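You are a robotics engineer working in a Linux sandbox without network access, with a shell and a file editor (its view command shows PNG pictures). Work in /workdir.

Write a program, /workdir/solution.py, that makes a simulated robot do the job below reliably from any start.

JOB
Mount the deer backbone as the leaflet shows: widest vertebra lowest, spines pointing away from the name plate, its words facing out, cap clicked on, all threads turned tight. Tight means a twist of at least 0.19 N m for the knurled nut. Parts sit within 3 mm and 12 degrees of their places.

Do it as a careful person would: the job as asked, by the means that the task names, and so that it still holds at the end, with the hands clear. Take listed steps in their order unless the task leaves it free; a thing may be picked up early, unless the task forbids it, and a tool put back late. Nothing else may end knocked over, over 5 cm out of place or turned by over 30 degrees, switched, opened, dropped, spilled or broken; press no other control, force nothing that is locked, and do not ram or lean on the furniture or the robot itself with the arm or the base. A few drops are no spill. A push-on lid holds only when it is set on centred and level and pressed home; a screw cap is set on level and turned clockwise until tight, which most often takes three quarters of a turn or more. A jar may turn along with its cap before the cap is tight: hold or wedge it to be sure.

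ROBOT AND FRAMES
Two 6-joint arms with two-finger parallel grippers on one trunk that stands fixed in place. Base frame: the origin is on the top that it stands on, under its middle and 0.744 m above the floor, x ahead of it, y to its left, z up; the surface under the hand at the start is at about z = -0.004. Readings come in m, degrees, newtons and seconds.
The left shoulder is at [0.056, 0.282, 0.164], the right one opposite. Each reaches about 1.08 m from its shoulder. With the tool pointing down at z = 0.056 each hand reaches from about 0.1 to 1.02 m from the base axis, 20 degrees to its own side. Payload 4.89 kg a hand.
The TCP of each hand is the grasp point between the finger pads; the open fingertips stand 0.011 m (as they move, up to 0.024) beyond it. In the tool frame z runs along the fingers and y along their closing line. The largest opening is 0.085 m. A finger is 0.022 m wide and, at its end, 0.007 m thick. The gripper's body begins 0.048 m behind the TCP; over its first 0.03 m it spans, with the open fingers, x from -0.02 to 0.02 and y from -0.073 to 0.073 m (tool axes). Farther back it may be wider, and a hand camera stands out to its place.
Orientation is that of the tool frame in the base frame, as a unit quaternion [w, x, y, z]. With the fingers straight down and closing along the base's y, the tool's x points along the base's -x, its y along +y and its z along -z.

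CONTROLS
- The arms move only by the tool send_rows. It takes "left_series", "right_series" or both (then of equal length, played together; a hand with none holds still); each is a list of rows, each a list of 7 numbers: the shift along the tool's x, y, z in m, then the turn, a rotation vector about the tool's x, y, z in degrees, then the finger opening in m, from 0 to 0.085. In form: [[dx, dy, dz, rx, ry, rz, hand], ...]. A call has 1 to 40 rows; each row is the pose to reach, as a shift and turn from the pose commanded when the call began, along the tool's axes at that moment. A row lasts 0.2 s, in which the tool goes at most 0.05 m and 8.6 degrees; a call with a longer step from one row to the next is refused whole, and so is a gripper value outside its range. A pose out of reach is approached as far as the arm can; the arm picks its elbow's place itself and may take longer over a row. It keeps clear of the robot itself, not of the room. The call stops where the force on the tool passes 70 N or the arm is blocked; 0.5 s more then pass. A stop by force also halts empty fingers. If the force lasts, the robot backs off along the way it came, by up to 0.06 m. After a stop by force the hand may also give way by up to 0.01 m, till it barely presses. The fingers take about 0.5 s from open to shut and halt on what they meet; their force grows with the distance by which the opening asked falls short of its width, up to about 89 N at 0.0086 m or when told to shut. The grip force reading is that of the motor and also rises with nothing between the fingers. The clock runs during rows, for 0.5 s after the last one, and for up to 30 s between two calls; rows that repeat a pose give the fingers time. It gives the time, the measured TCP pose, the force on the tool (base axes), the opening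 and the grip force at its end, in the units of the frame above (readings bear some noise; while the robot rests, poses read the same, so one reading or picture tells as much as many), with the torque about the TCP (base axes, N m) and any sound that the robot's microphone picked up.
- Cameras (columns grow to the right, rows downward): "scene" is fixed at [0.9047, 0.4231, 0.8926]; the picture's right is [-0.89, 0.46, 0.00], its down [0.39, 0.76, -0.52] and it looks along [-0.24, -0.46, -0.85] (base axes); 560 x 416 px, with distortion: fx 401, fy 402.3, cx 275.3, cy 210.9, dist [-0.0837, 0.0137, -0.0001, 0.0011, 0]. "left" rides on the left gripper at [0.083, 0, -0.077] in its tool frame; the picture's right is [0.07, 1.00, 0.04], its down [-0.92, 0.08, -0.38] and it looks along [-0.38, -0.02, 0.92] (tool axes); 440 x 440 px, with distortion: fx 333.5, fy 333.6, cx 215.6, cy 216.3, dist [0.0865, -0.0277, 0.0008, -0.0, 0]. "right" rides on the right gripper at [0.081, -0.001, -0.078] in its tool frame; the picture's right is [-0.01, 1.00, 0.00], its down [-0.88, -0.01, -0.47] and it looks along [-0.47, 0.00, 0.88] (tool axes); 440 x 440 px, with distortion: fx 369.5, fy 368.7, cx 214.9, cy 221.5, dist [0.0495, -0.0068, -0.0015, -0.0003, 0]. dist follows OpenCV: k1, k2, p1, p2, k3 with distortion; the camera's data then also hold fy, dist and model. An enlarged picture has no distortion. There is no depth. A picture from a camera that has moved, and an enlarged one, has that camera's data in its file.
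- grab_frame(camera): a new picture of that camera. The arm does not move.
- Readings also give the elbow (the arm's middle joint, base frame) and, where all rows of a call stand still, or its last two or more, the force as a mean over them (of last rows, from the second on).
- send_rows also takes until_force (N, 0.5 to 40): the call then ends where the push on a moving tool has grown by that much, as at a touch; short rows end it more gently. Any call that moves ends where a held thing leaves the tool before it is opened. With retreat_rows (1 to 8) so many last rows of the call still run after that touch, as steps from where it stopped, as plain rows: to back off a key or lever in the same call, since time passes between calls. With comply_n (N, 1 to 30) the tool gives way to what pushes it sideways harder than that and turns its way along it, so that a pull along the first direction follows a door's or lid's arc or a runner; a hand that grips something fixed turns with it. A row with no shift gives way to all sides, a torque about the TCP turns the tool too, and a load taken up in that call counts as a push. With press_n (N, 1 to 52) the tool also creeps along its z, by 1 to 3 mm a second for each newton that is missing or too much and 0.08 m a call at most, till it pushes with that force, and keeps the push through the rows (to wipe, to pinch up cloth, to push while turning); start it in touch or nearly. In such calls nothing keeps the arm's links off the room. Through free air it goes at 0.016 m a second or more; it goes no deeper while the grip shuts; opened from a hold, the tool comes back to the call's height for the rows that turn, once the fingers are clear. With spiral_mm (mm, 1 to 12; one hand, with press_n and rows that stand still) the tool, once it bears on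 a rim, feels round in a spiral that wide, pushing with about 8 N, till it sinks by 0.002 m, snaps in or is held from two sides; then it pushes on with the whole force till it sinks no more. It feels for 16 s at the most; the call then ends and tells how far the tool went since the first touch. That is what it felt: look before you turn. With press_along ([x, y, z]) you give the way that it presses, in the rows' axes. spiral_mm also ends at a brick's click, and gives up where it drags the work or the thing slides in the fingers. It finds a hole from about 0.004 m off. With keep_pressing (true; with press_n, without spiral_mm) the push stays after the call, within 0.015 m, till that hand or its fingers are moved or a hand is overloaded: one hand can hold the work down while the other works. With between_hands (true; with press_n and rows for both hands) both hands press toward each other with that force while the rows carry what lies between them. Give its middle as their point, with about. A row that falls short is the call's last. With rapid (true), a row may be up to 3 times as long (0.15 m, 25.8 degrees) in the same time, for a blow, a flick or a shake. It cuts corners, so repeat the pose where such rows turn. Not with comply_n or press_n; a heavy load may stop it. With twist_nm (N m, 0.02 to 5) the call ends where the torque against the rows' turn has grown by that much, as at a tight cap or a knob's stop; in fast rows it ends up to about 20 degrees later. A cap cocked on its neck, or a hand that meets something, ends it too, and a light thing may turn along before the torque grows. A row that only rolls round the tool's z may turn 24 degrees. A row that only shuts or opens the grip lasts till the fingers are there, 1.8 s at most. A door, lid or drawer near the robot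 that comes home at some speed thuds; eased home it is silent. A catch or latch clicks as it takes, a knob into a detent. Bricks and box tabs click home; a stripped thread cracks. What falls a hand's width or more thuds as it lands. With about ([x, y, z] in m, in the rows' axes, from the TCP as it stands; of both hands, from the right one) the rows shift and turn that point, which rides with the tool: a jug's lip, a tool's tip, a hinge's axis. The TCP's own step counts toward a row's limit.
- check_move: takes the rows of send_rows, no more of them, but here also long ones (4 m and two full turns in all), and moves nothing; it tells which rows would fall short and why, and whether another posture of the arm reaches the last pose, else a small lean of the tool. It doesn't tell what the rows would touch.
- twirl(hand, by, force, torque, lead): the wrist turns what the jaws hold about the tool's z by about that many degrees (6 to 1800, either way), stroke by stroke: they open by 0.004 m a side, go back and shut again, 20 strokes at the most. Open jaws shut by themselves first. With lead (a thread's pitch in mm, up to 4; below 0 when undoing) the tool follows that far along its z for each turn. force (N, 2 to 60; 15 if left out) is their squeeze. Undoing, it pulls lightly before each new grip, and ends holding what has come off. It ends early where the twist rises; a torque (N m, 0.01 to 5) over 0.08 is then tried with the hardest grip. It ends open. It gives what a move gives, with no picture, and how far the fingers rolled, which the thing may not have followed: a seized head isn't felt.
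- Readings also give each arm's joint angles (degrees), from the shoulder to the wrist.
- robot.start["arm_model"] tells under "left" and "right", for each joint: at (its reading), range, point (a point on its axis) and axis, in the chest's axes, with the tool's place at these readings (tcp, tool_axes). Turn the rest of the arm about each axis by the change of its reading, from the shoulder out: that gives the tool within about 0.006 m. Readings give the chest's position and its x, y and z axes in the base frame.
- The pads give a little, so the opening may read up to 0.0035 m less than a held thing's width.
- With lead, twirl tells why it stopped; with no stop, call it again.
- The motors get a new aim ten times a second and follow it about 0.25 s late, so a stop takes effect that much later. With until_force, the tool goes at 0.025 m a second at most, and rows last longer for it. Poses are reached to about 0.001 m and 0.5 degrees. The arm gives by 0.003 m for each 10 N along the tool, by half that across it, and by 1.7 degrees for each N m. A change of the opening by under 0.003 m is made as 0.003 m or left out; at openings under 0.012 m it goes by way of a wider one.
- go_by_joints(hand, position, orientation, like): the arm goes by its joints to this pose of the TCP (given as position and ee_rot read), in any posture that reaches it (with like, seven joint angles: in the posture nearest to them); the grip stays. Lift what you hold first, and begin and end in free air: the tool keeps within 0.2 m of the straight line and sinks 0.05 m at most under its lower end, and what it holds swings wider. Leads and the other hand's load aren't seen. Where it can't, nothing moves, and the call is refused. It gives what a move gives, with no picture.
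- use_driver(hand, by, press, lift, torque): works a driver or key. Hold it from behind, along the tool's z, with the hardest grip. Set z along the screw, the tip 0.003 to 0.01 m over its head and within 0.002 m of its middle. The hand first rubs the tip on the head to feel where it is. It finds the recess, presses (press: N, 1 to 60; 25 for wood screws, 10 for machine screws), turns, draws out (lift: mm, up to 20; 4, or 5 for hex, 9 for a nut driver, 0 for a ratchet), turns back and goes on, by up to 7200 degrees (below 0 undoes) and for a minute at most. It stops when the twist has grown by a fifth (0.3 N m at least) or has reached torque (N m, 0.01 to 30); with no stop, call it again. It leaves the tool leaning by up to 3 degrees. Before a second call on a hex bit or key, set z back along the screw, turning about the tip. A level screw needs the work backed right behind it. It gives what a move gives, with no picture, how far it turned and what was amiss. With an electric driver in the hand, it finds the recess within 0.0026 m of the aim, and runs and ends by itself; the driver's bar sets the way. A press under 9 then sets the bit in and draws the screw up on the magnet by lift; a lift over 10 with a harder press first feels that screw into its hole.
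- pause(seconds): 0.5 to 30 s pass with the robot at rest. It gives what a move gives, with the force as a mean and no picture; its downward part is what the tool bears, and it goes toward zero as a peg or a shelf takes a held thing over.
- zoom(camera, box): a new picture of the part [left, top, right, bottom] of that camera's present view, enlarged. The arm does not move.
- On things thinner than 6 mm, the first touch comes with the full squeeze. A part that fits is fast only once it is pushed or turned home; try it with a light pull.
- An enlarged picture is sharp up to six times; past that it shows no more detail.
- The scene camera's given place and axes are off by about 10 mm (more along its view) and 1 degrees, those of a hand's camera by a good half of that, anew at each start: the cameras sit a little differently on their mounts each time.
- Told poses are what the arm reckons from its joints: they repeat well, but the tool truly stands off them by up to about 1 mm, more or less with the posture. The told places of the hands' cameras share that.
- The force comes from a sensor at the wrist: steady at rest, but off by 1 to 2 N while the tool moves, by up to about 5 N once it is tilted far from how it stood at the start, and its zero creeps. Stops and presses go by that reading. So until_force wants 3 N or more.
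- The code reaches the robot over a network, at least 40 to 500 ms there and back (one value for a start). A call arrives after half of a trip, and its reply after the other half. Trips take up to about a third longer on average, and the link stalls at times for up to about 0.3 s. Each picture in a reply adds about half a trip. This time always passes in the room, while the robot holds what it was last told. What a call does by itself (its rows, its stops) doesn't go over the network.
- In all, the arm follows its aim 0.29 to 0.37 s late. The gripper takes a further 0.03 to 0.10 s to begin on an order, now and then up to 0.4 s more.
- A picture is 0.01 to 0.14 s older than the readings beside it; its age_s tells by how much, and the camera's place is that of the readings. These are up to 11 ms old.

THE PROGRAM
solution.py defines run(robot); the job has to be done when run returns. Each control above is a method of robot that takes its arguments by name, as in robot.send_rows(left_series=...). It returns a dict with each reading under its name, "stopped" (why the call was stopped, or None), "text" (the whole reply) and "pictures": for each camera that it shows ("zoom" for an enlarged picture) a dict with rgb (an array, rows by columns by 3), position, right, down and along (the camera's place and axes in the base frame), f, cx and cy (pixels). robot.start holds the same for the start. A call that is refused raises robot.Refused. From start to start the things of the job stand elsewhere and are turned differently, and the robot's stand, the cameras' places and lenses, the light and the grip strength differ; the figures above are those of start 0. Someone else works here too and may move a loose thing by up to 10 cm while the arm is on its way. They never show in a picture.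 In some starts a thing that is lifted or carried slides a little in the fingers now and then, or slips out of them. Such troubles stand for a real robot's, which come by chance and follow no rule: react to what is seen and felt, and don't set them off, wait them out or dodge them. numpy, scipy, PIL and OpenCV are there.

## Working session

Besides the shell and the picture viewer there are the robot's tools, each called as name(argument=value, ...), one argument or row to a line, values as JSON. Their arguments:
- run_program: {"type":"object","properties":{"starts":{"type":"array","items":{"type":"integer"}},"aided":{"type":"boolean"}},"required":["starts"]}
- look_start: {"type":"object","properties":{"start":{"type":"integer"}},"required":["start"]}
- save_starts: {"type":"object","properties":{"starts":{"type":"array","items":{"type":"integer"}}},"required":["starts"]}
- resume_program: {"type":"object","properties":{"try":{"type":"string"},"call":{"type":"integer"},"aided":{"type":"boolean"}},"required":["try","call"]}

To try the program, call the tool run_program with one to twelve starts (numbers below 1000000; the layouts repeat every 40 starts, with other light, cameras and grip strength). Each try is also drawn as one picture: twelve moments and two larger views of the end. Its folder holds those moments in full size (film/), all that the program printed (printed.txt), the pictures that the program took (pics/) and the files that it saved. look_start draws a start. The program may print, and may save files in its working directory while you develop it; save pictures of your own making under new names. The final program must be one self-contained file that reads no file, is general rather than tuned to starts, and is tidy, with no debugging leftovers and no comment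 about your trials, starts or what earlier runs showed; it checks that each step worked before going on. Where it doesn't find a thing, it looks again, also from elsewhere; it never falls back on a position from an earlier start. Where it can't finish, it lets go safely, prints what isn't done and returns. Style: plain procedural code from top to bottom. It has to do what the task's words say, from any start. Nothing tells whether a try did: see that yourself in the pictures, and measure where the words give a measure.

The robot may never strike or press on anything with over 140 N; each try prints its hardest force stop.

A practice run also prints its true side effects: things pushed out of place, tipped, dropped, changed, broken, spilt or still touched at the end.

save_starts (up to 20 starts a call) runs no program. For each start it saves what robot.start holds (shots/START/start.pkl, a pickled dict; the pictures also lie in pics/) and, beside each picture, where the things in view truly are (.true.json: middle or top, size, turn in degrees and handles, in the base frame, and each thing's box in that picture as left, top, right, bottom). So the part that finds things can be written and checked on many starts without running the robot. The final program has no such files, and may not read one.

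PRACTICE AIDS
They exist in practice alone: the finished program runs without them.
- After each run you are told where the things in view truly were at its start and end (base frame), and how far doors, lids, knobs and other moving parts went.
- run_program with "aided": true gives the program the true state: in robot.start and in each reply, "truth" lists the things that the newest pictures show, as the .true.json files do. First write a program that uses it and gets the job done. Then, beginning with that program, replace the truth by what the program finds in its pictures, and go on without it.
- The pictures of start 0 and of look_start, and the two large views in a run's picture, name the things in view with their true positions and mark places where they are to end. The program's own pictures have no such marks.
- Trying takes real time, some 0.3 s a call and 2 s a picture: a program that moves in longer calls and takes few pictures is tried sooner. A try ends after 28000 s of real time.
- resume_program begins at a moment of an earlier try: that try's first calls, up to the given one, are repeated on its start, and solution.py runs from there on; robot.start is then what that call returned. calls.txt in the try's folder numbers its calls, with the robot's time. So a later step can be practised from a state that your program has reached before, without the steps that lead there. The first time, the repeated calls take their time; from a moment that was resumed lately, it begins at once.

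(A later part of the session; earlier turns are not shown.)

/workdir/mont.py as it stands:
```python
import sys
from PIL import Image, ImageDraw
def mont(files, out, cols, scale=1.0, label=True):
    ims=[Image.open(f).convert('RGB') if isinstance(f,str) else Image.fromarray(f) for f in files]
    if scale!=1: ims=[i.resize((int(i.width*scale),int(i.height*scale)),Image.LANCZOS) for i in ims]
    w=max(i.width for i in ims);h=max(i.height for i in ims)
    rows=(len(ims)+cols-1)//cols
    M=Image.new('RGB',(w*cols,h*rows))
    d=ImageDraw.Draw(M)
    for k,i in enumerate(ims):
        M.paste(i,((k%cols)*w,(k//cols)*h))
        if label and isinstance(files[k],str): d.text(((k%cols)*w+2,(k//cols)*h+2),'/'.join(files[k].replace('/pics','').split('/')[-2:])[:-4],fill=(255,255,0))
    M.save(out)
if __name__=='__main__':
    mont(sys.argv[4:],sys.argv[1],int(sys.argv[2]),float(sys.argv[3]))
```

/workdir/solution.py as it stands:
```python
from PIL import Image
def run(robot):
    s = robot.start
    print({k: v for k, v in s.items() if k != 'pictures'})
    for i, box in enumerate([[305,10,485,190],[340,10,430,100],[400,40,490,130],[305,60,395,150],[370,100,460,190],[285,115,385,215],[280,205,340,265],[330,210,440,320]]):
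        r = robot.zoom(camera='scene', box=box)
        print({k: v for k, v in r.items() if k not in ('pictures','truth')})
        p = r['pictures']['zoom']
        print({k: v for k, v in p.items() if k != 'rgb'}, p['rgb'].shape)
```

View /workdir/tmp/a.png

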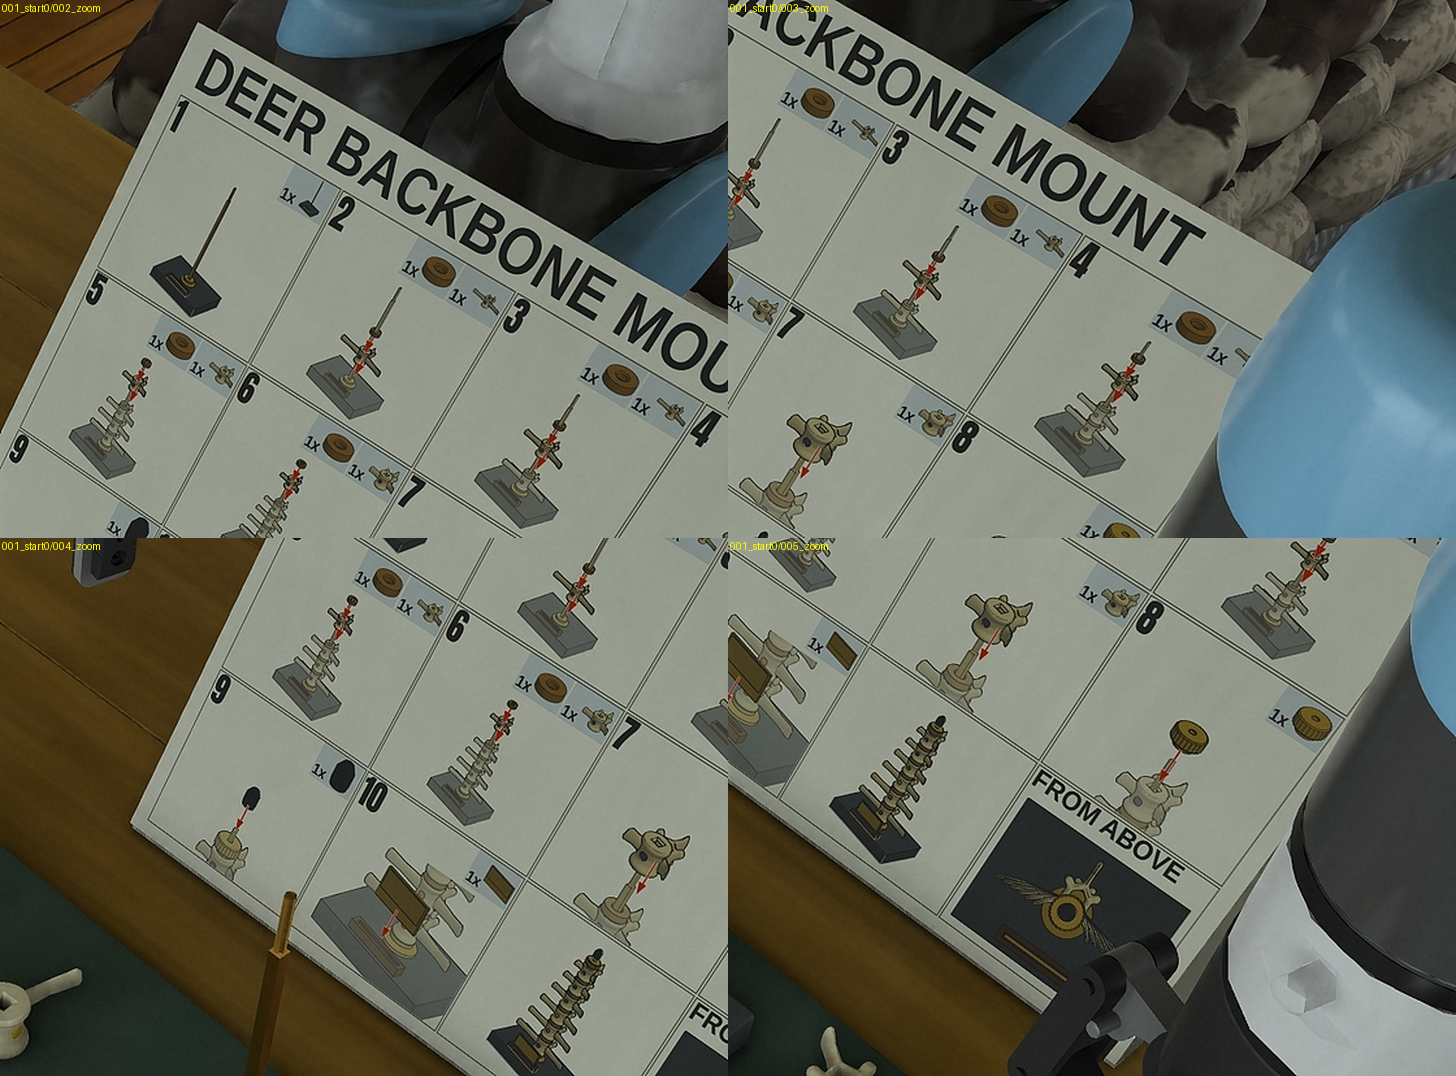

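View /workdir/tmp/b.png

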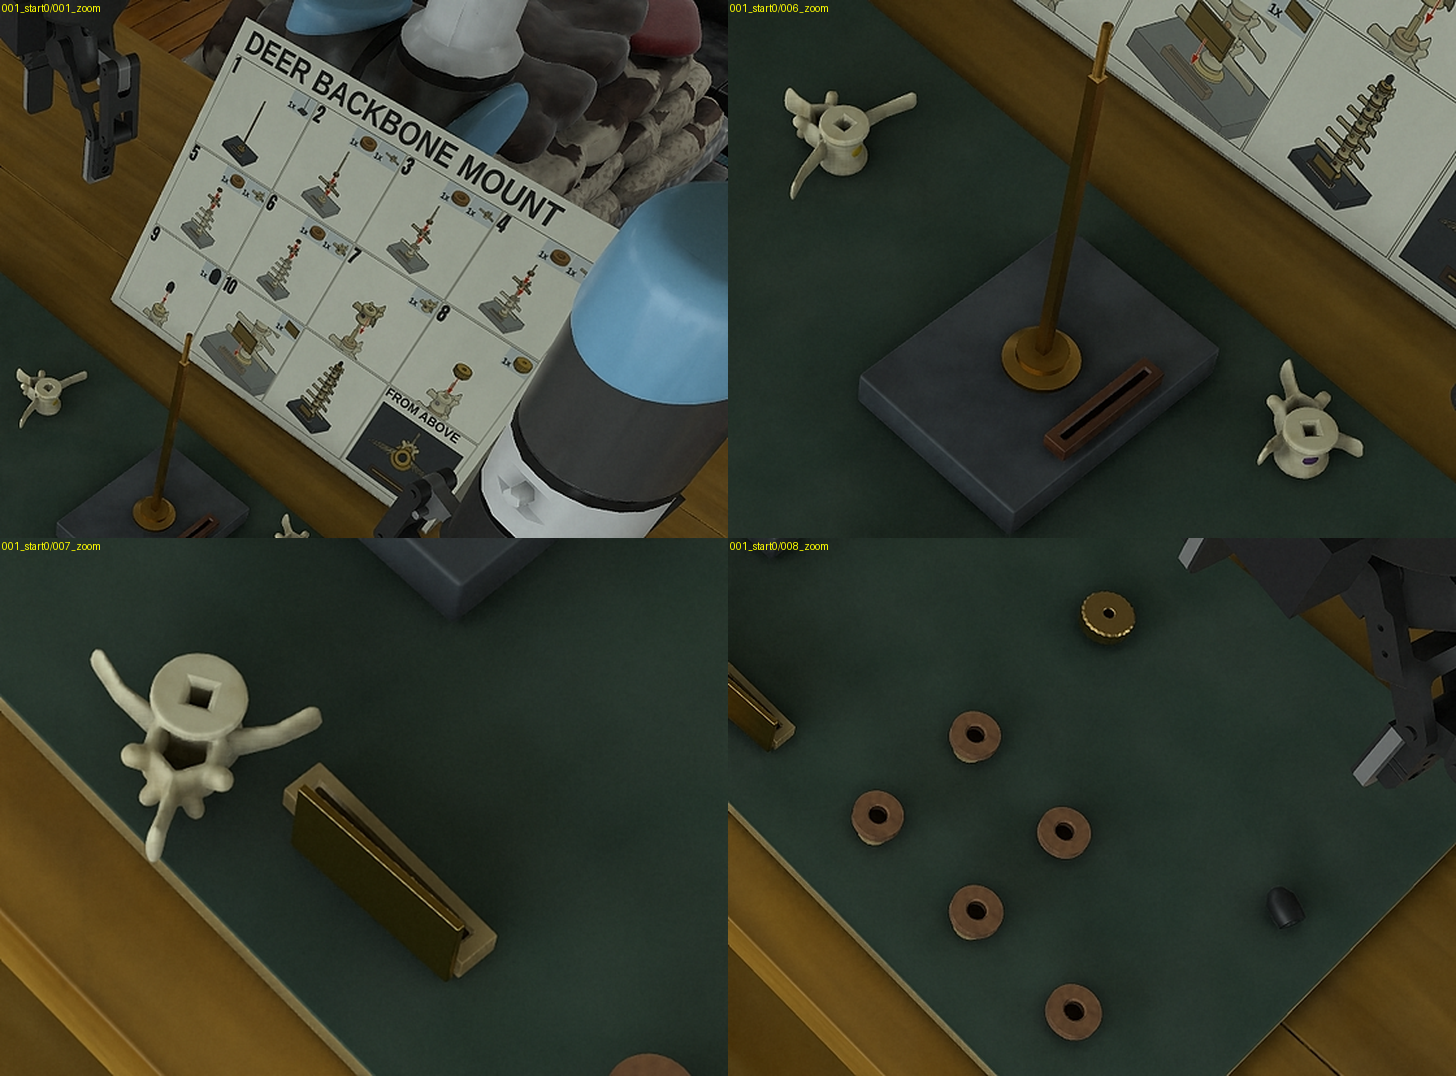

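```bash
cd /workdir; python3 - <<'EOF'
import json,glob,pickle
import numpy as np
from mont import mont
ims=[]
for s in range(20):
    try: T=json.load(open(f'shots/{s}/pics/000_scene.true.json'))['things']
    except: continue
    for c in ('left','right'):
        for t in json.load(open(f'shots/{s}/pics/000_{c}.true.json'))['things']:
            if not any(t['centre']==u['centre'] for u in T): t['name']+='*';T.append(t)
    st=pickle.load(open(f'shots/{s}/start.pkl','rb'))
    ims.append(st['pictures']['scene']['rgb'])
    print(s,len(T),'cam',st['pictures']['scene']['position'],st['left_position'],st['right_position'])
    for t in T:
        if t['name'][:4] in('slat','acor','name','back','knur') or t['tilt']>3 or '*' in t['name']: print('    ',t['name'][:5],t['name'][-1],t['centre'],t['size'],t['yaw'],t['tilt'],t['foot_top_z'])
mont(ims[:9],'tmp/a.png',3);mont(ims[9:18],'tmp/b.png',3)
EOF
```

```text
0 16 cam [0.9047 0.4231 0.8926] [0.5378, 0.2726, 0.3178] [0.5185, -0.2126, 0.3415]
     slate d [0.494, -0.058, 0.131] [0.147, 0.108, 0.252] -166.0 0 [0.005, 0.256]
     name  e [0.619, 0.08, 0.02] [0.059, 0.003, 0.031] -74.0 0 [0.005, 0.036]
     knurl t [0.417, 0.126, 0.012] [0.028, 0.028, 0.014] -91.0 0 [0.005, 0.018]
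     acorn p [0.436, 0.294, 0.012] [0.015, 0.015, 0.019] 168.0 87 [0.001, 0.023]
     backb d [0.532, -0.071, 0.005] [0.825, 0.305, 0.018] 103.0 0 [-0.004, 0.014]
1 16 cam [ 1.045  -0.5006  0.655 ] [0.5907, 0.2703, 0.2827] [0.5311, -0.1816, 0.2782]
     slate d [0.334, -0.078, 0.125] [0.147, 0.108, 0.251] 73.0 0 [-0.001, 0.251]
     name  e [0.439, 0.164, 0.015] [0.059, 0.003, 0.031] -63.0 0 [-0.001, 0.031]
     knurl t [0.35, 0.371, 0.0] [0.027, 0.027, 0.014] -18.0 16 [-0.012, 0.011]
     acorn p [0.256, 0.322, 0.007] [0.015, 0.015, 0.019] -69.0 90 [-0.002, 0.015]
     backb d [0.416, -0.022, -0.001] [0.823, 0.304, 0.018] 124.0 0 [-0.009, 0.008]
2 16 cam [1.1682 0.3516 0.6561] [0.6081, 0.2102, 0.269] [0.5044, -0.245, 0.2828]
     slate d [0.505, 0.045, 0.124] [0.145, 0.106, 0.248] -35.0 0 [0.0, 0.248]
     name  e [0.637, 0.041, 0.015] [0.058, 0.003, 0.031] -89.0 0 [0.0, 0.031]
     knurl t [0.52, 0.135, 0.007] [0.027, 0.027, 0.014] -5.0 0 [0.0, 0.013]
     acorn p [0.599, 0.312, 0.007] [0.015, 0.015, 0.018] -21.0 90 [-0.002, 0.015]
     backb d [0.498, -0.074, 0.0] [0.813, 0.3, 0.017] 82.0 0 [-0.009, 0.008]
3 16 cam [ 0.9001 -0.4915  0.9102] [0.543, 0.1403, 0.2535] [0.5913, -0.2758, 0.2933]
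     slate d [0.529, -0.02, 0.128] [0.146, 0.107, 0.25] -36.0 0 [0.003, 0.253]
     name  e [0.592, 0.114, 0.019] [0.059, 0.003, 0.031] -104.0 0 [0.003, 0.034]
     knurl t [0.653, 0.406, 0.001] [0.027, 0.027, 0.014] -97.0 0 [-0.006, 0.008]
     acorn p [0.458, 0.3, 0.01] [0.015, 0.015, 0.019] 28.0 90 [0.002, 0.019]
     backb d [0.497, -0.016, 0.003] [0.82, 0.303, 0.018] 89.0 0 [-0.006, 0.012]
4 16 cam [ 1.0309 -0.6898  0.6412] [0.6058, 0.2531, 0.2865] [0.5023, -0.2507, 0.3275]
     slate d [0.47, -0.07, 0.123] [0.144, 0.106, 0.247] 103.0 0 [0.0, 0.246]
     loin  a [0.648, -0.407, 0.009] [0.081, 0.057, 0.026] 72.0 10 [-0.009, 0.027]
     name  e [0.58, 0.073, 0.016] [0.058, 0.003, 0.031] -87.0 0 [0.001, 0.031]
     knurl t [0.431, 0.13, 0.006] [0.027, 0.027, 0.013] -163.0 0 [0.0, 0.013]
     acorn p [0.511, 0.336, 0.007] [0.014, 0.014, 0.018] -80.0 90 [-0.002, 0.015]
     backb d [0.48, -0.052, 0.0] [0.808, 0.298, 0.017] 93.0 0 [-0.009, 0.008]
5 16 cam [1.3968 0.3856 0.9638] [0.6407, 0.1991, 0.2786] [0.5334, -0.3534, 0.313]
     slate d [0.532, -0.033, 0.12] [0.14, 0.103, 0.239] -91.0 0 [0.001, 0.24]
     name  e [0.606, -0.018, 0.017] [0.056, 0.003, 0.03] -101.0 0 [0.002, 0.032]
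     knurl t [0.484, 0.099, 0.007] [0.026, 0.026, 0.013] 56.0 0 [0.001, 0.014]
     acorn p [0.618, 0.296, -0.001] [0.014, 0.014, 0.018] 99.0 90 [-0.009, 0.008]
     backb d [0.483, -0.112, 0.001] [0.784, 0.289, 0.017] 79.0 0 [-0.007, 0.009]
6 16 cam [ 1.0861 -0.2555  0.8121] [0.5386, 0.1565, 0.3037] [0.4427, -0.1722, 0.2632]
     slate d [0.398, -0.088, 0.136] [0.149, 0.109, 0.254] -73.0 0 [0.009, 0.263]
     name  e [0.407, 0.104, 0.025] [0.06, 0.003, 0.032] -51.0 0 [0.01, 0.041]
     knurl t [0.246, 0.001, 0.016] [0.028, 0.028, 0.014] -106.0 0 [0.009, 0.022]
     acorn p [0.184, 0.229, 0.016] [0.015, 0.015, 0.019] -162.0 87 [0.005, 0.027]
     backb d [0.401, -0.061, 0.009] [0.834, 0.308, 0.018] 129.0 0 [0.0, 0.018]
7 16 cam [1.0821 0.2438 0.7894] [0.5574, 0.0674, 0.297] [0.2934, -0.2539, 0.2335]
     slate d [0.386, -0.17, 0.134] [0.147, 0.108, 0.251] 79.0 0 [0.008, 0.259]
     name  e [0.626, -0.065, 0.024] [0.059, 0.003, 0.031] -78.0 0 [0.008, 0.04]
     knurl t [0.632, -0.138, 0.015] [0.027, 0.027, 0.014] -1.0 0 [0.008, 0.022]
     acorn p [0.489, 0.14, 0.016] [0.015, 0.015, 0.019] -67.0 90 [0.007, 0.024]
     backb t [0.188, -0.088, 0.132] [0.42, 0.193, 0.265] 80.0 0 [0.0, 0.265]
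8 16 cam [ 1.2491 -0.2826  0.6363] [0.6621, 0.3902, 0.2705] [0.5452, -0.1292, 0.3162]
     slate d [0.279, 0.072, 0.124] [0.139, 0.102, 0.237] 60.0 0 [0.005, 0.242]
     name  e [0.476, 0.074, 0.02] [0.055, 0.003, 0.03] -48.0 0 [0.005, 0.035]
     knurl t [0.418, 0.322, 0.003] [0.026, 0.026, 0.013] -97.0 0 [-0.003, 0.01]
     acorn p [0.24, 0.212, 0.012] [0.014, 0.014, 0.018] 68.0 90 [0.004, 0.02]
     backb d [0.467, -0.056, 0.005] [0.776, 0.286, 0.017] 123.0 0 [-0.003, 0.014]
9 15 cam [ 1.2233 -0.7721  0.912 ] [0.5882, 0.3158, 0.3574] [0.5932, -0.2862, 0.3209]
     slate d [0.438, 0.088, 0.13] [0.148, 0.108, 0.252] -122.0 0 [0.003, 0.256]
     name  e [0.611, 0.154, 0.019] [0.059, 0.003, 0.032] -71.0 0 [0.003, 0.035]
     knurl t [0.679, 0.17, 0.004] [0.028, 0.028, 0.014] -71.0 16 [-0.008, 0.015]
     acorn p [0.515, 0.445, 0.011] [0.015, 0.015, 0.019] 18.0 87 [0.0, 0.022]
10 16 cam [0.8757 0.5049 0.7931] [0.5539, 0.091, 0.3233] [0.4921, -0.2693, 0.2932]
     slate d [0.566, -0.117, 0.128] [0.145, 0.107, 0.248] 13.0 0 [0.004, 0.252]
     name  e [0.633, 0.02, 0.02] [0.058, 0.003, 0.031] -71.0 0 [0.004, 0.035]
     knurl t [0.41, -0.002, 0.011] [0.027, 0.027, 0.014] -132.0 0 [0.004, 0.018]
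     acorn p [0.553, 0.193, 0.011] [0.015, 0.015, 0.018] 88.0 90 [0.003, 0.02]
     backb d [0.527, -0.12, 0.004] [0.814, 0.3, 0.017] 98.0 0 [-0.004, 0.013]
11 16 cam [0.939  0.4525 0.839 ] [0.5866, 0.1768, 0.2844] [0.4621, -0.3183, 0.3443]
     slate d [0.548, -0.047, 0.123] [0.14, 0.102, 0.239] 94.0 0 [0.004, 0.243]
     loin  a [0.521, -0.468, 0.014] [0.12, 0.052, 0.028] 20.0 10 [-0.004, 0.033]
     name  e [0.672, 0.05, 0.019] [0.056, 0.003, 0.03] -84.0 0 [0.004, 0.034]
     knurl t [0.516, 0.051, 0.011] [0.026, 0.026, 0.013] 71.0 0 [0.004, 0.017]
     acorn p [0.552, 0.306, 0.011] [0.014, 0.014, 0.018] 136.0 90 [0.003, 0.019]
     backb d [0.546, -0.075, 0.004] [0.782, 0.289, 0.017] 88.0 0 [-0.004, 0.013]
12 16 cam [1.2695 0.0067 0.7093] [0.5351, 0.1685, 0.2977] [0.3552, -0.1547, 0.2636]
     slate d [0.381, -0.059, 0.124] [0.143, 0.105, 0.244] 145.0 0 [0.002, 0.246]
     name  e [0.403, 0.1, 0.018] [0.057, 0.003, 0.03] -41.0 0 [0.003, 0.033]
     knurl t [0.286, 0.026, 0.009] [0.027, 0.027, 0.013] -91.0 0 [0.002, 0.015]
     acorn p [0.085, 0.21, 0.001] [0.014, 0.014, 0.018] 27.0 90 [-0.008, 0.009]
     backb t [0.241, -0.293, 0.126] [0.42, 0.193, 0.265] 134.0 0 [-0.006, 0.259]
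13 16 cam [1.2108 0.8411 0.811 ] [0.5572, 0.2465, 0.3328] [0.5437, -0.141, 0.3288]
     slate d [0.428, 0.086, 0.129] [0.146, 0.107, 0.25] -53.0 0 [0.004, 0.254]
     loin  a [0.683, -0.429, 0.013] [0.082, 0.057, 0.026] 50.0 10 [-0.007, 0.032]
     name  e [0.625, 0.042, 0.019] [0.059, 0.003, 0.031] -88.0 0 [0.004, 0.035]
     knurl t [0.614, -0.136, 0.011] [0.027, 0.027, 0.014] -46.0 0 [0.004, 0.017]
     acorn p [0.525, 0.331, 0.002] [0.015, 0.015, 0.019] 164.0 90 [-0.006, 0.011]
     backb d [0.508, -0.091, 0.004] [0.819, 0.302, 0.018] 93.0 0 [-0.005, 0.012]
14 16 cam [ 1.0761 -0.2883  0.7817] [0.5439, 0.1395, 0.3] [0.4291, -0.2033, 0.2926]
     slate d [0.263, -0.025, 0.121] [0.143, 0.105, 0.244] -75.0 0 [-0.001, 0.244]
     name  e [0.421, 0.156, 0.015] [0.057, 0.003, 0.031] -34.0 0 [-0.001, 0.03]
     knurl t [0.4, 0.016, 0.006] [0.027, 0.027, 0.013] 113.0 0 [-0.001, 0.013]
     acorn p [0.217, 0.169, 0.006] [0.014, 0.014, 0.018] -158.0 90 [-0.002, 0.015]
     backb d [0.413, -0.027, -0.001] [0.801, 0.296, 0.017] 131.0 0 [-0.009, 0.008]
15 16 cam [ 1.046  -0.4515  0.9324] [0.5672, 0.2245, 0.2614] [0.6072, -0.2382, 0.2628]
     slate d [0.433, -0.049, 0.131] [0.145, 0.107, 0.248] 80.0 0 [0.007, 0.255]
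     name  e [0.621, 0.026, 0.023] [0.058, 0.003, 0.031] -88.0 0 [0.007, 0.038]
     knurl t [0.519, 0.155, 0.014] [0.027, 0.027, 0.014] -164.0 0 [0.007, 0.021]
     acorn p [0.559, 0.298, 0.014] [0.015, 0.015, 0.018] -45.0 87 [0.004, 0.025]
     backb d [0.527, -0.098, 0.007] [0.813, 0.3, 0.017] 88.0 0 [-0.001, 0.016]
16 16 cam [ 1.2022 -0.1341  0.7836] [0.6095, 0.2725, 0.2838] [0.5773, -0.2394, 0.2698]
     slate d [0.247, 0.047, 0.136] [0.149, 0.109, 0.254] 89.0 0 [0.009, 0.263]
     name  e [0.438, 0.123, 0.025] [0.06, 0.003, 0.032] -52.0 0 [0.009, 0.041]
     knurl t [0.348, 0.322, 0.016] [0.028, 0.028, 0.014] -85.0 0 [0.009, 0.023]
     acorn p [0.216, 0.296, 0.016] [0.015, 0.015, 0.019] -49.0 87 [0.005, 0.027]
     backb d [0.424, -0.023, 0.009] [0.834, 0.308, 0.018] 126.0 0 [0.0, 0.018]
18 16 cam [ 1.1344 -0.891   1.1457] [0.6419, 0.0834, 0.264] [0.3703, -0.2974, 0.3219]
     slate d [0.459, -0.156, 0.132] [0.15, 0.11, 0.256] 85.0 0 [0.004, 0.26]
     name  e [0.648, -0.067, 0.02] [0.06, 0.003, 0.032] -101.0 0 [0.004, 0.036]
     knurl t [0.727, 0.073, 0.008] [0.028, 0.028, 0.014] -102.0 54 [-0.01, 0.026]
     acorn p [0.521, 0.081, 0.011] [0.015, 0.015, 0.019] -82.0 90 [0.003, 0.02]
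     backb t [0.217, -0.12, 0.128] [0.42, 0.193, 0.265] 83.0 0 [-0.005, 0.26]
19 16 cam [ 0.9432 -0.1629  1.3989] [0.6002, 0.201, 0.2496] [0.6089, -0.3545, 0.3447]
     slate d [0.511, -0.084, 0.124] [0.145, 0.107, 0.248] 82.0 0 [0.0, 0.249]
     name  e [0.611, 0.053, 0.016] [0.058, 0.003, 0.031] -70.0 0 [0.0, 0.031]
     knurl t [0.4, -0.258, 0.007] [0.027, 0.027, 0.014] -6.0 0 [0.0, 0.014]
     acorn p [0.511, 0.29, 0.008] [0.015, 0.015, 0.018] -151.0 87 [-0.003, 0.018]
     backb d [0.5, -0.097, 0.0] [0.813, 0.3, 0.017] 96.0 0 [-0.008, 0.009]
```

View /workdir/tmp/a.png

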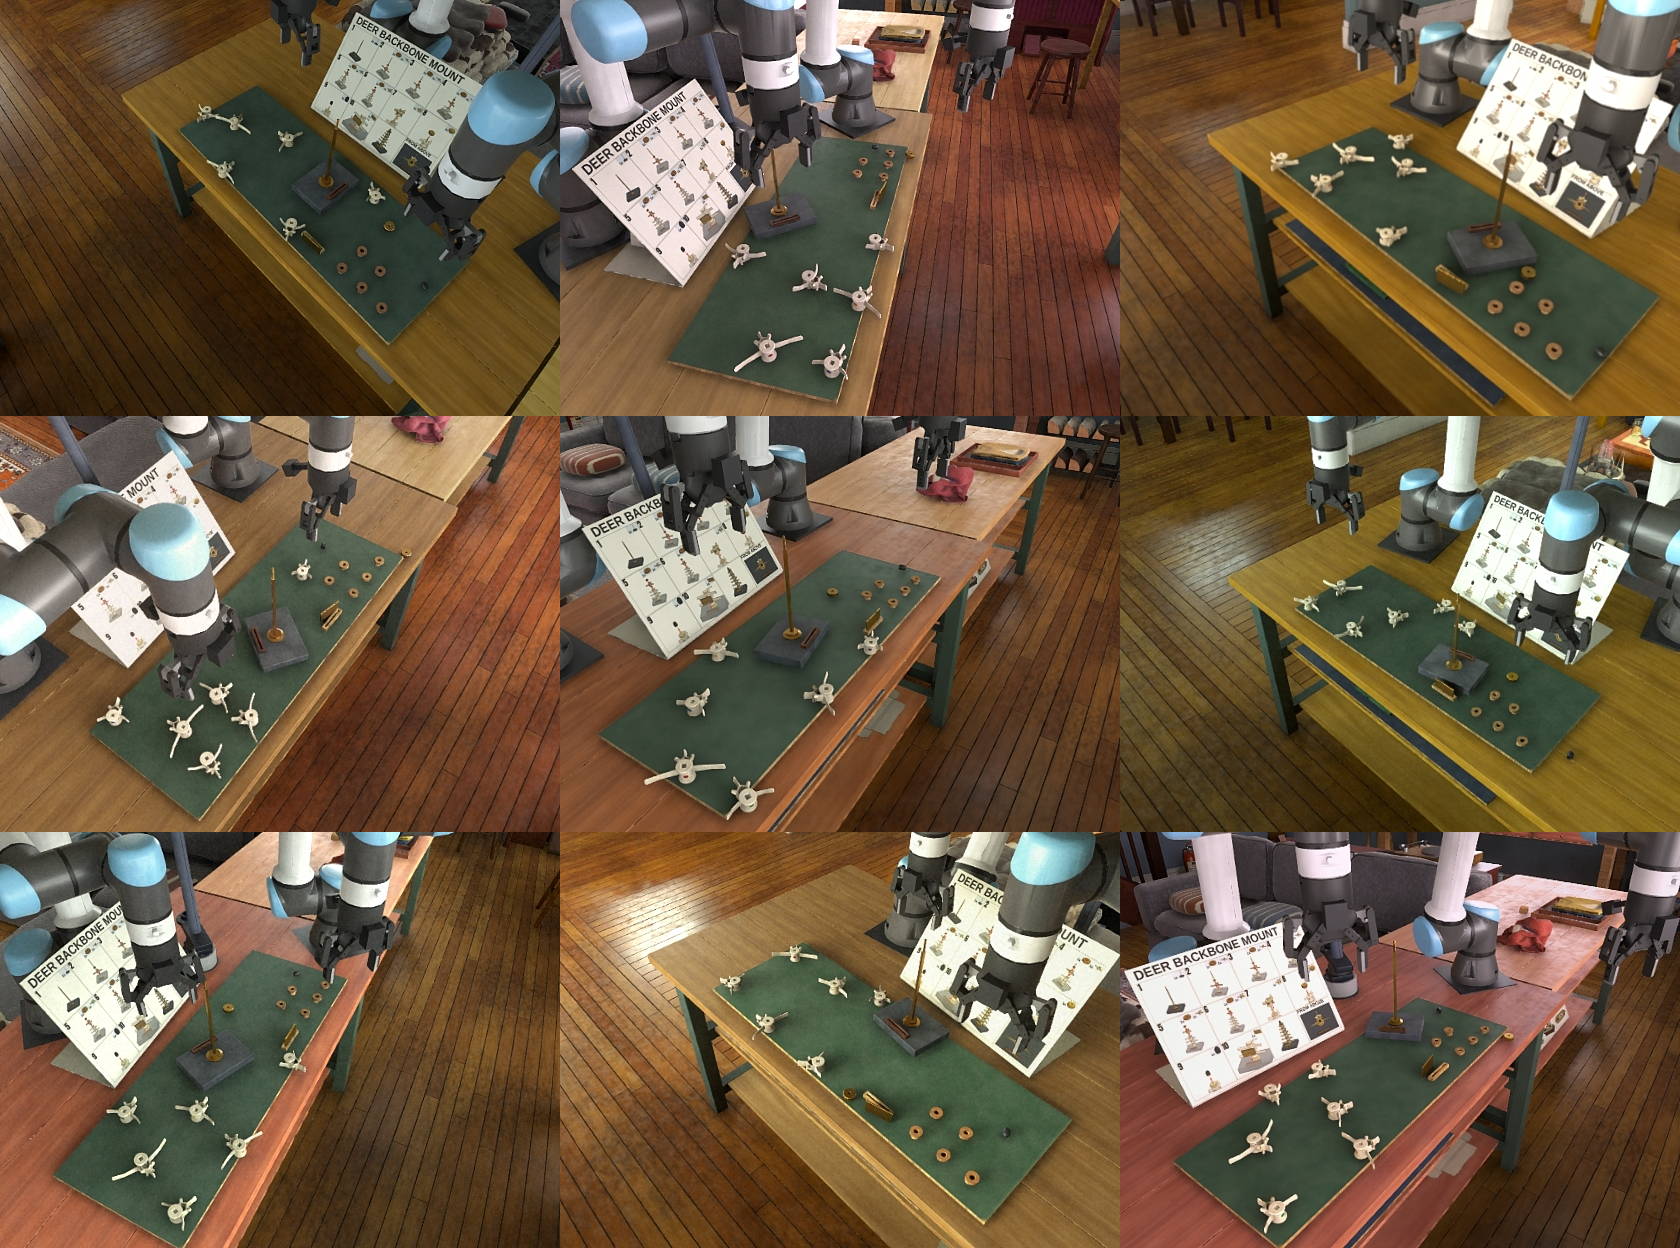

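View /workdir/tmp/b.png

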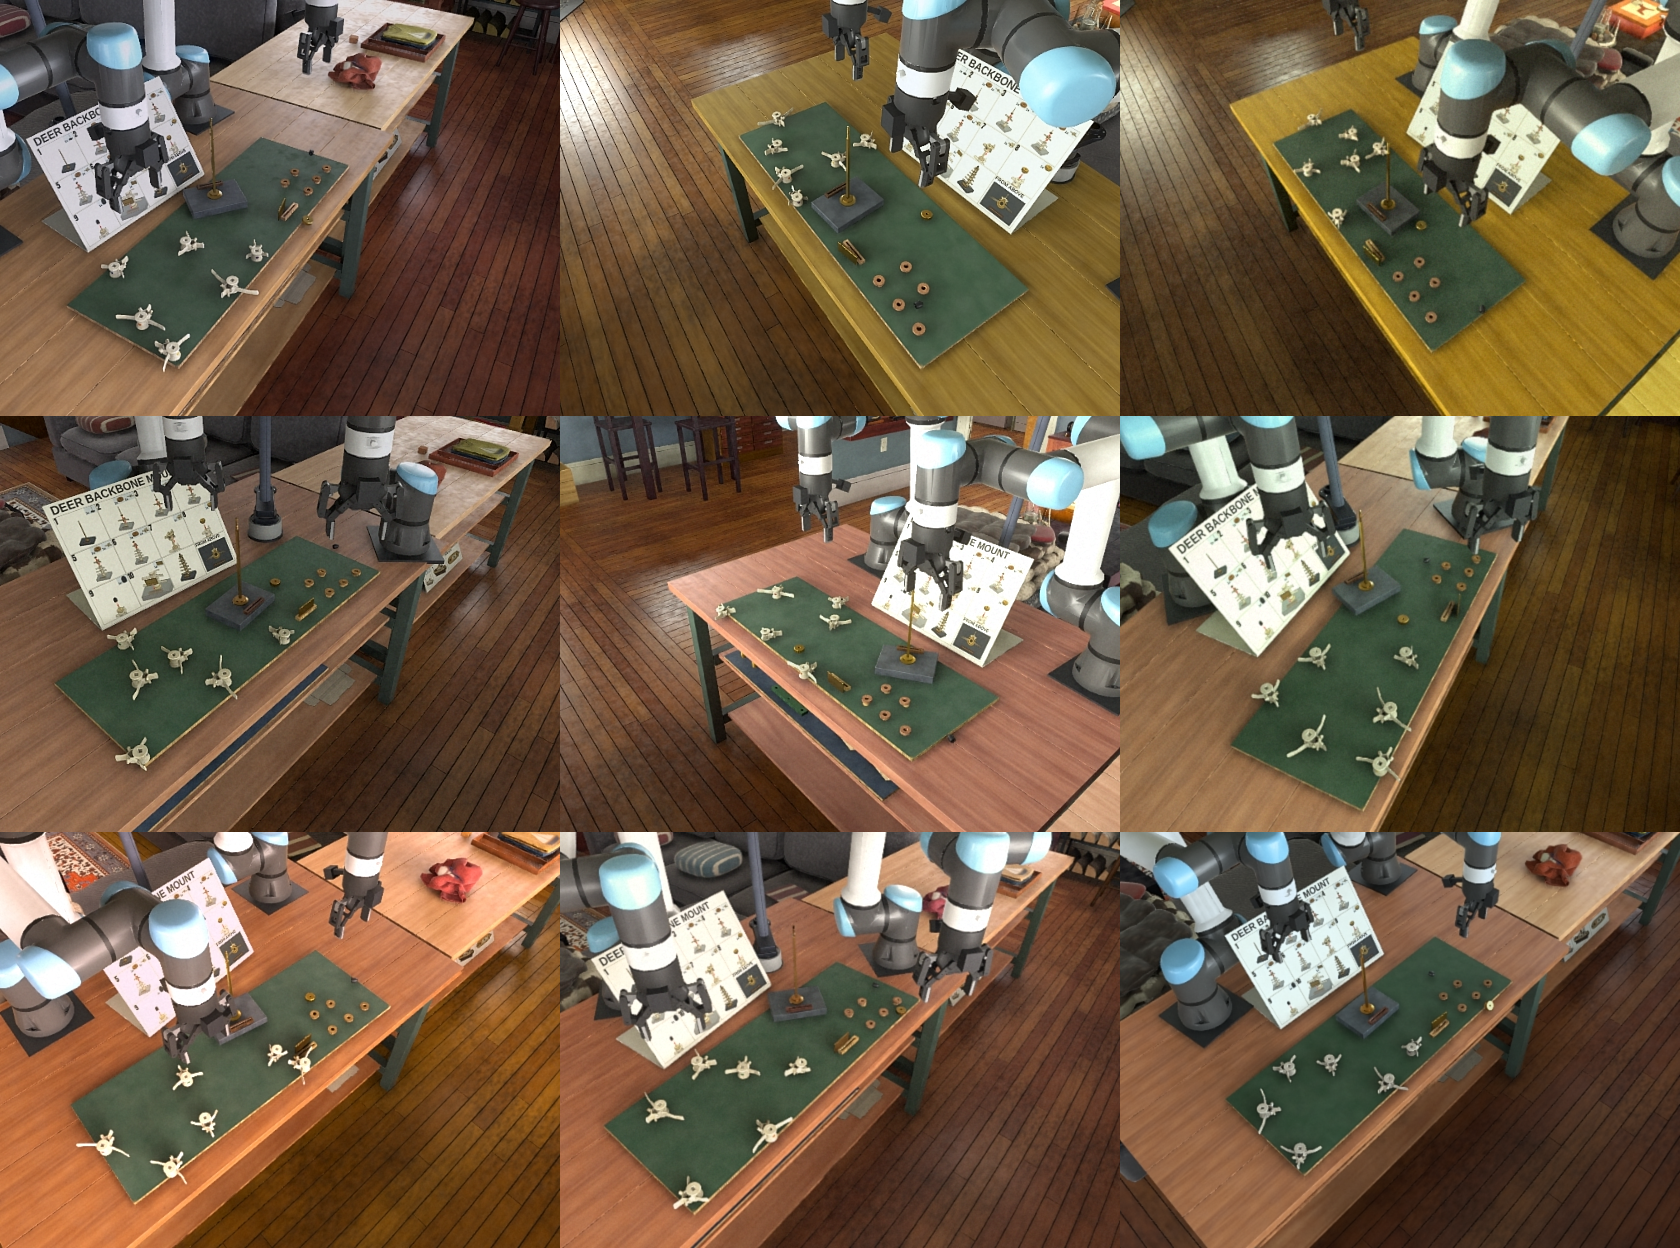

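```bash
cd /workdir; mkdir -p exp; cat > exp/lib0.py <<'EOF'
import time, pickle
import numpy as np
from scipy.spatial.transform import Rotation as Rot
np.set_printoptions(precision=4, suppress=True, linewidth=160)
S = {}
def note(r):
    for k, v in r.items():
        if k != 'pictures': S[k] = v
    return r
def pose(h):
    q = S[h + '_ee_rot']
    return np.array(S[h + '_position'], float), Rot.from_quat([q[1], q[2], q[3], q[0]]).as_matrix()
def Rz(a): return Rot.from_euler('z', a, degrees=True).as_matrix()
def Ry(a): return Rot.from_euler('y', a, degrees=True).as_matrix()
def down(az, tilt=0):
    """camera side (tool x) toward azimuth az; tilt>0: camera goes on top, fingers point toward az"""
    return Rz(az) @ np.diag([1., -1, -1]) @ Ry(tilt)
def init(robot):
    S['robot'] = robot; note(robot.start)
    S['grip'] = {h: min(0.085, S[h + '_finger_gap']) for h in ('left', 'right')}
    S['log'] = []
def move(h, p=None, R=None, g=None, v=0.04, w=8.0, hold=0, show=False, **kw):
    p0, R0 = pose(h)
    p = p0 if p is None else np.array(p, float); R = R0 if R is None else R
    if g is not None: S['grip'][h] = g
    d = R0.T @ (p - p0); rv = Rot.from_matrix(R0.T @ R).as_rotvec(degrees=True)
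    n = int(max(1, np.ceil(np.linalg.norm(d) / v), np.ceil(np.linalg.norm(rv) / w)))
    n = min(n, 40 - hold)
    rows = [[*map(float, d * k / n), *map(float, rv * k / n), S['grip'][h]] for k in list(range(1, n + 1)) + [n] * hold]
    t = time.time()
    r = note(S['robot'].send_rows(**{h + '_series': rows}, **kw))
    p1, R1 = pose(h)
    print(f"{h} t={r['t']:.1f} rt={time.time()-t:.1f} n={n} p={p1} err={1000*(p1-p)} rot={Rot.from_matrix(R1@R.T).as_rotvec(degrees=True).round(2)} F={r[h+'_wrist_force']} T={r[h+'_ft_torque']} gap={r[h+'_finger_gap']} gf={r[h+'_grip_force']} stop={r['stopped']} pics={list(r.get('pictures',{}))}", [k + str(v) for k, v in r.items() if not k.startswith(('left','right','chest')) and k not in ('t','text','stopped','pictures','truth')])
    if show: print(r['text'])
    return r
def snap(cam, box=None, tag=''):
    r = S['robot'].grab_frame(camera=cam) if box is None else S['robot'].zoom(camera=cam, box=[int(round(b)) for b in box])
    pic = dict(list(r['pictures'].values())[0])
    pic['cam'] = cam; pic['tag'] = tag; pic['box'] = box; pic['truth'] = r.get('truth')
    if cam != 'scene': pic['tcp'] = pose(cam)
    S['log'].append({k: v for k, v in pic.items() if k != 'rgb'})
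    pickle.dump(S['log'], open('log.pkl', 'wb'))
    return pic
def proj(pic, P):
    d = np.array(P) - pic['position']
    z = d @ pic['along']
    return np.array([pic['cx'] + pic['f'] * (d @ pic['right']) / z, pic['cy'] + pic['f'] * (d @ pic['down']) / z]), z
def things(name, T=None):
    return [t for t in (T or S['robot'].start['truth']) if name in t['name']]
def view(h, P, az, tilt, dist):
    R = down(az, tilt)
    cam = np.array([0.082, 0, -0.077]); al = np.array([-0.43, 0, 0.903])
    return np.array(P) - R @ (cam + al * dist), R
def scene_zoom(P, half):
    pic = S['scene']
    uv, z = proj(pic, P); r = half * pic['f'] / z
    return snap('scene', [max(0,uv[0] - r), max(0,uv[1] - r), min(559,uv[0] + r), min(415,uv[1] + r)])
EOF
cat > exp/e1.py <<'EOF'
def run(robot):
    init(robot); S['scene'] = robot.start['pictures']['scene']
    V = things('vertebra'); st = things('stand')[0]
    move('left', [0.45, 0.35, 0.35], down(180), show=True)
    h = 'right'
    c = np.array(V[2]['centre'])
    box = [120, 120, 320, 320]
    for az, tilt in [(180, 25), (107, 25), (107, -25), (197, -25), (287, -25)]:
        move(h, *view(h, c, az, tilt, 0.22)); snap(h, box, 'vert')
    move(h, [0.5, -0.25, 0.35], down(180)); 
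    top = np.array(st['centre']); top[2] = 0.24
    for az, tilt in [(194, 25), (194, -25), (284, -25)]:
        move(h, *view(h, top, az, tilt, 0.19)); snap(h, [160, 160, 280, 280], 'rod')
    scene_zoom(pose(h)[0] + [0, 0, 0.05], 0.12)
    move(h, [0.5, -0.3, 0.35], down(180)); 
    move(h, [0.6, -0.3, 0.15], down(150)); 
    scene_zoom(pose(h)[0] + [0, 0, 0.08], 0.12)
    move(h, g=0.0); snap(h)
    move(h, R=down(60));
    scene_zoom(pose(h)[0] + [0, 0, 0.08], 0.12)
    h = 'left'
    for name, azs in [('cork', [(180, 25), (90, -25)]), ('nut', [(180, 25), (90, -25)]), ('cap', [(180, 25), (90, -25), (180, -25)]), ('plate', [(180, 25), (160, -20)])]:
        c = np.array(things(name)[0]['centre'])
        for az, tilt in azs:
            move(h, *view(h, c, az, tilt, 0.2)); snap(h, [165, 165, 275, 275] if name != 'plate' else box, name)
EOF
cat exp/lib0.py exp/e1.py > solution.py
```

```text
(no output)
```

run_program(
  starts=[0],
  aided=true,
)

```text
start 0: the program ran to its end; ended at 67 s after 44 calls; force stops 0; side effects: none; picture: runs/003_start0/film.png
truly, at the start (base frame, m): slate specimen stand middle [0.494, -0.058, 0.131], turned -166.0 degrees; loin vertebra middle [0.609, -0.375, 0.019], turned 121.0 degrees; cork disc middle [0.585, 0.167, 0.015], turned 105.0 degrees; loin vertebra middle [0.707, -0.226, 0.019], turned 108.0 degrees; cork disc middle [0.57, 0.23, 0.015], turned 111.0 degrees; loin vertebra middle [0.512, -0.251, 0.018], turned -163.0 degrees; cork disc middle [0.558, 0.292, 0.015], turned 118.0 degrees; loin vertebra middle [0.687, -0.443, 0.018], turned -63.0 degrees; cork disc middle [0.518, 0.152, 0.015], turned 113.0 degrees; loin vertebra middle [0.647, 0.023, 0.017], turned -45.0 degrees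; cork disc middle [0.509, 0.216, 0.015], turned -83.0 degrees; loin vertebra middle [0.393, 0.023, 0.017], turned 158.0 degrees; name plate middle [0.619, 0.08, 0.02], turned -74.0 degrees; knurled nut middle [0.417, 0.126, 0.012], turned -91.0 degrees; acorn cap middle [0.436, 0.294, 0.012], turned 168.0 degrees; backbone project board middle [0.532, -0.071, 0.005], turned 103.0 degrees
truly, at the end (base frame, m): slate specimen stand middle [0.494, -0.058, 0.131], turned -166.0 degrees; loin vertebra middle [0.609, -0.375, 0.019], turned 121.0 degrees; cork disc middle [0.585, 0.167, 0.015], turned 105.0 degrees; loin vertebra middle [0.707, -0.226, 0.019], turned 108.0 degrees; cork disc middle [0.57, 0.23, 0.015], turned 111.0 degrees; loin vertebra middle [0.512, -0.251, 0.018], turned -163.0 degrees; cork disc middle [0.558, 0.292, 0.015], turned 118.0 degrees; loin vertebra middle [0.687, -0.443, 0.018], turned -63.0 degrees; cork disc middle [0.518, 0.152, 0.015], turned 113.0 degrees; loin vertebra middle [0.647, 0.023, 0.017], turned -45.0 degrees; cork disc middle [0.509, 0.216, 0.015], turned -83.0 degrees; loin vertebra middle [0.393, 0.023, 0.017], turned 158.0 degrees; name plate middle [0.619, 0.08, 0.02], turned -74.0 degrees; knurled nut middle [0.417, 0.126, 0.012], turned -91.0 degrees; acorn cap middle [0.436, 0.294, 0.012], turned 168.0 degrees; backbone project board middle [0.532, -0.071, 0.005], turned 103.0 degrees
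.3 n=12 p=[ 0.5029 -0.0962  0.3253] err=[-0.7031  0.316  -0.5363] rot=[ 0.34 -0.02 -0.21] F=[0.5, -0.3, -0.4] T=[0.06, 0.05, 0.03] gap=0.0853 gf=0.0 stop=None pics=[] []
right t=31.6 rt=2.7 n=14 p=[ 0.5009 -0.2999  0.3509] err=[0.9 0.1 0.9] rot=[-0.   -0.23  0.11] F=[-0.9, -1.0, -0.3] T=[0.14, -0.11, -0.01] gap=0.0853 gf=0.0 stop=None pics=[] []
right t=33.6 rt=1.7 n=6 p=[ 0.5994 -0.3001  0.1495] err=[-0.6 -0.1 -0.5] rot=[-0.08  0.14 -0.02] F=[0.7, -0.3, 0.8] T=[0.04, 0.08, 0.0] gap=0.0853 gf=0.1 stop=None pics=[] []
right t=35.0 rt=1.1 n=1 p=[ 0.5992 -0.3002  0.1497] err=[-0.2 -0.1  0.2] rot=[ 0.08 -0.14 -0.11] F=[0.6, -0.3, 0.9] T=[0.03, 0.08, 0.0] gap=0.0 gf=66.0 stop=None pics=[] []
right t=38.2 rt=2.8 n=12 p=[ 0.5993 -0.3003  0.1502] err=[ 0.1 -0.1  0.5] rot=[0.14 0.21 0.26] F=[-0.1, 0.3, 0.7] T=[-0.04, -0.01, 0.01] gap=0.0 gf=65.5 stop=None pics=[] []
left t=41.0 rt=2.4 n=9 p=[0.6242 0.1673 0.1093] err=[-0.958  0.3   -1.284] rot=[ 0.45  0.07 -0.1 ] F=[1.2, -1.0, -0.9] T=[0.13, 0.2, -0.07] gap=0.0853 gf=0.1 stop=None pics=[] []
left t=44.5 rt=3.2 n=13 p=[0.5853 0.215  0.1077] err=[0.3    0.5915 0.497 ] rot=[-0.24 -0.27 -0.11] F=[-1.2, 0.0, 1.7] T=[0.13, -0.15, 0.07] gap=0.0853 gf=0.0 stop=None pics=[] []
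left t=47.9 rt=3.0 n=13 p=[0.4571 0.1262 0.1077] err=[-0.058  0.2    0.116] rot=[ 0.2   0.29 -0.16] F=[1.9, -1.3, -1.1] T=[0.17, 0.31, -0.1] gap=0.0853 gf=0.0 stop=None pics=[] []
left t=51.4 rt=3.0 n=13 p=[0.4177 0.1725 0.104 ] err=[ 0.7    -0.9085 -0.203 ] rot=[-0.08 -0.17  0.37] F=[-1.7, 0.0, 1.4] T=[0.11, -0.23, 0.1] gap=0.0853 gf=0.1 stop=None pics=[] []
left t=54.8 rt=3.0 n=13 p=[0.4758 0.2945 0.1071] err=[-0.358  0.5   -0.484] rot=[ 0.11  0.18 -0.02] F=[1.2, -1.6, -0.6] T=[0.19, 0.17, -0.11] gap=0.0853 gf=0.1 stop=None pics=[] []
left t=58.2 rt=3.0 n=13 p=[0.4361 0.3415 0.1038] err=[ 0.1     0.0915 -0.403 ] rot=[-0.26 -0.29 -0.18] F=[-1.4, 0.0, 0.9] T=[0.07, -0.19, 0.08] gap=0.0853 gf=0.0 stop=None pics=[] []
left t=61.5 rt=2.7 n=12 p=[0.3887 0.2933 0.1047] err=[ 0.1085 -0.7     0.497 ] rot=[-0.05 -0.18  0.22] F=[-2.6, 1.0, 1.4] T=[-0.13, -0.24, -0.05] gap=0.0853 gf=0.1 stop=None pics=[] []
left t=64.2 rt=2.4 n=9 p=[0.6584 0.0794 0.1131] err=[-0.758 -0.6   -2.484] rot=[ 0.17  0.29 -0.27] F=[1.6, -0.7, -1.5] T=[0.07, 0.3, -0.06] gap=0.0853 gf=0.1 stop=None pics=[] []
left t=66.4 rt=1.9 n=7 p=[0.5822 0.0932 0.116 ] err=[ 0.0285 -0.2045  0.0159] rot=[0.06 0.34 0.11] F=[-2.2, 0.9, 1.7] T=[-0.07, -0.22, -0.01] gap=0.0853 gf=0.0 stop=None pics=[] []
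```

```bash
cd /workdir; cut -c1-250 runs/002*/printed.txt | head -40; ls runs/002*/pics | grep png | tr '\n' ' '
```

```text
cut: 'runs/002*/printed.txt': No such file or directory
ls: cannot access 'runs/002*/pics': No such file or directory
```

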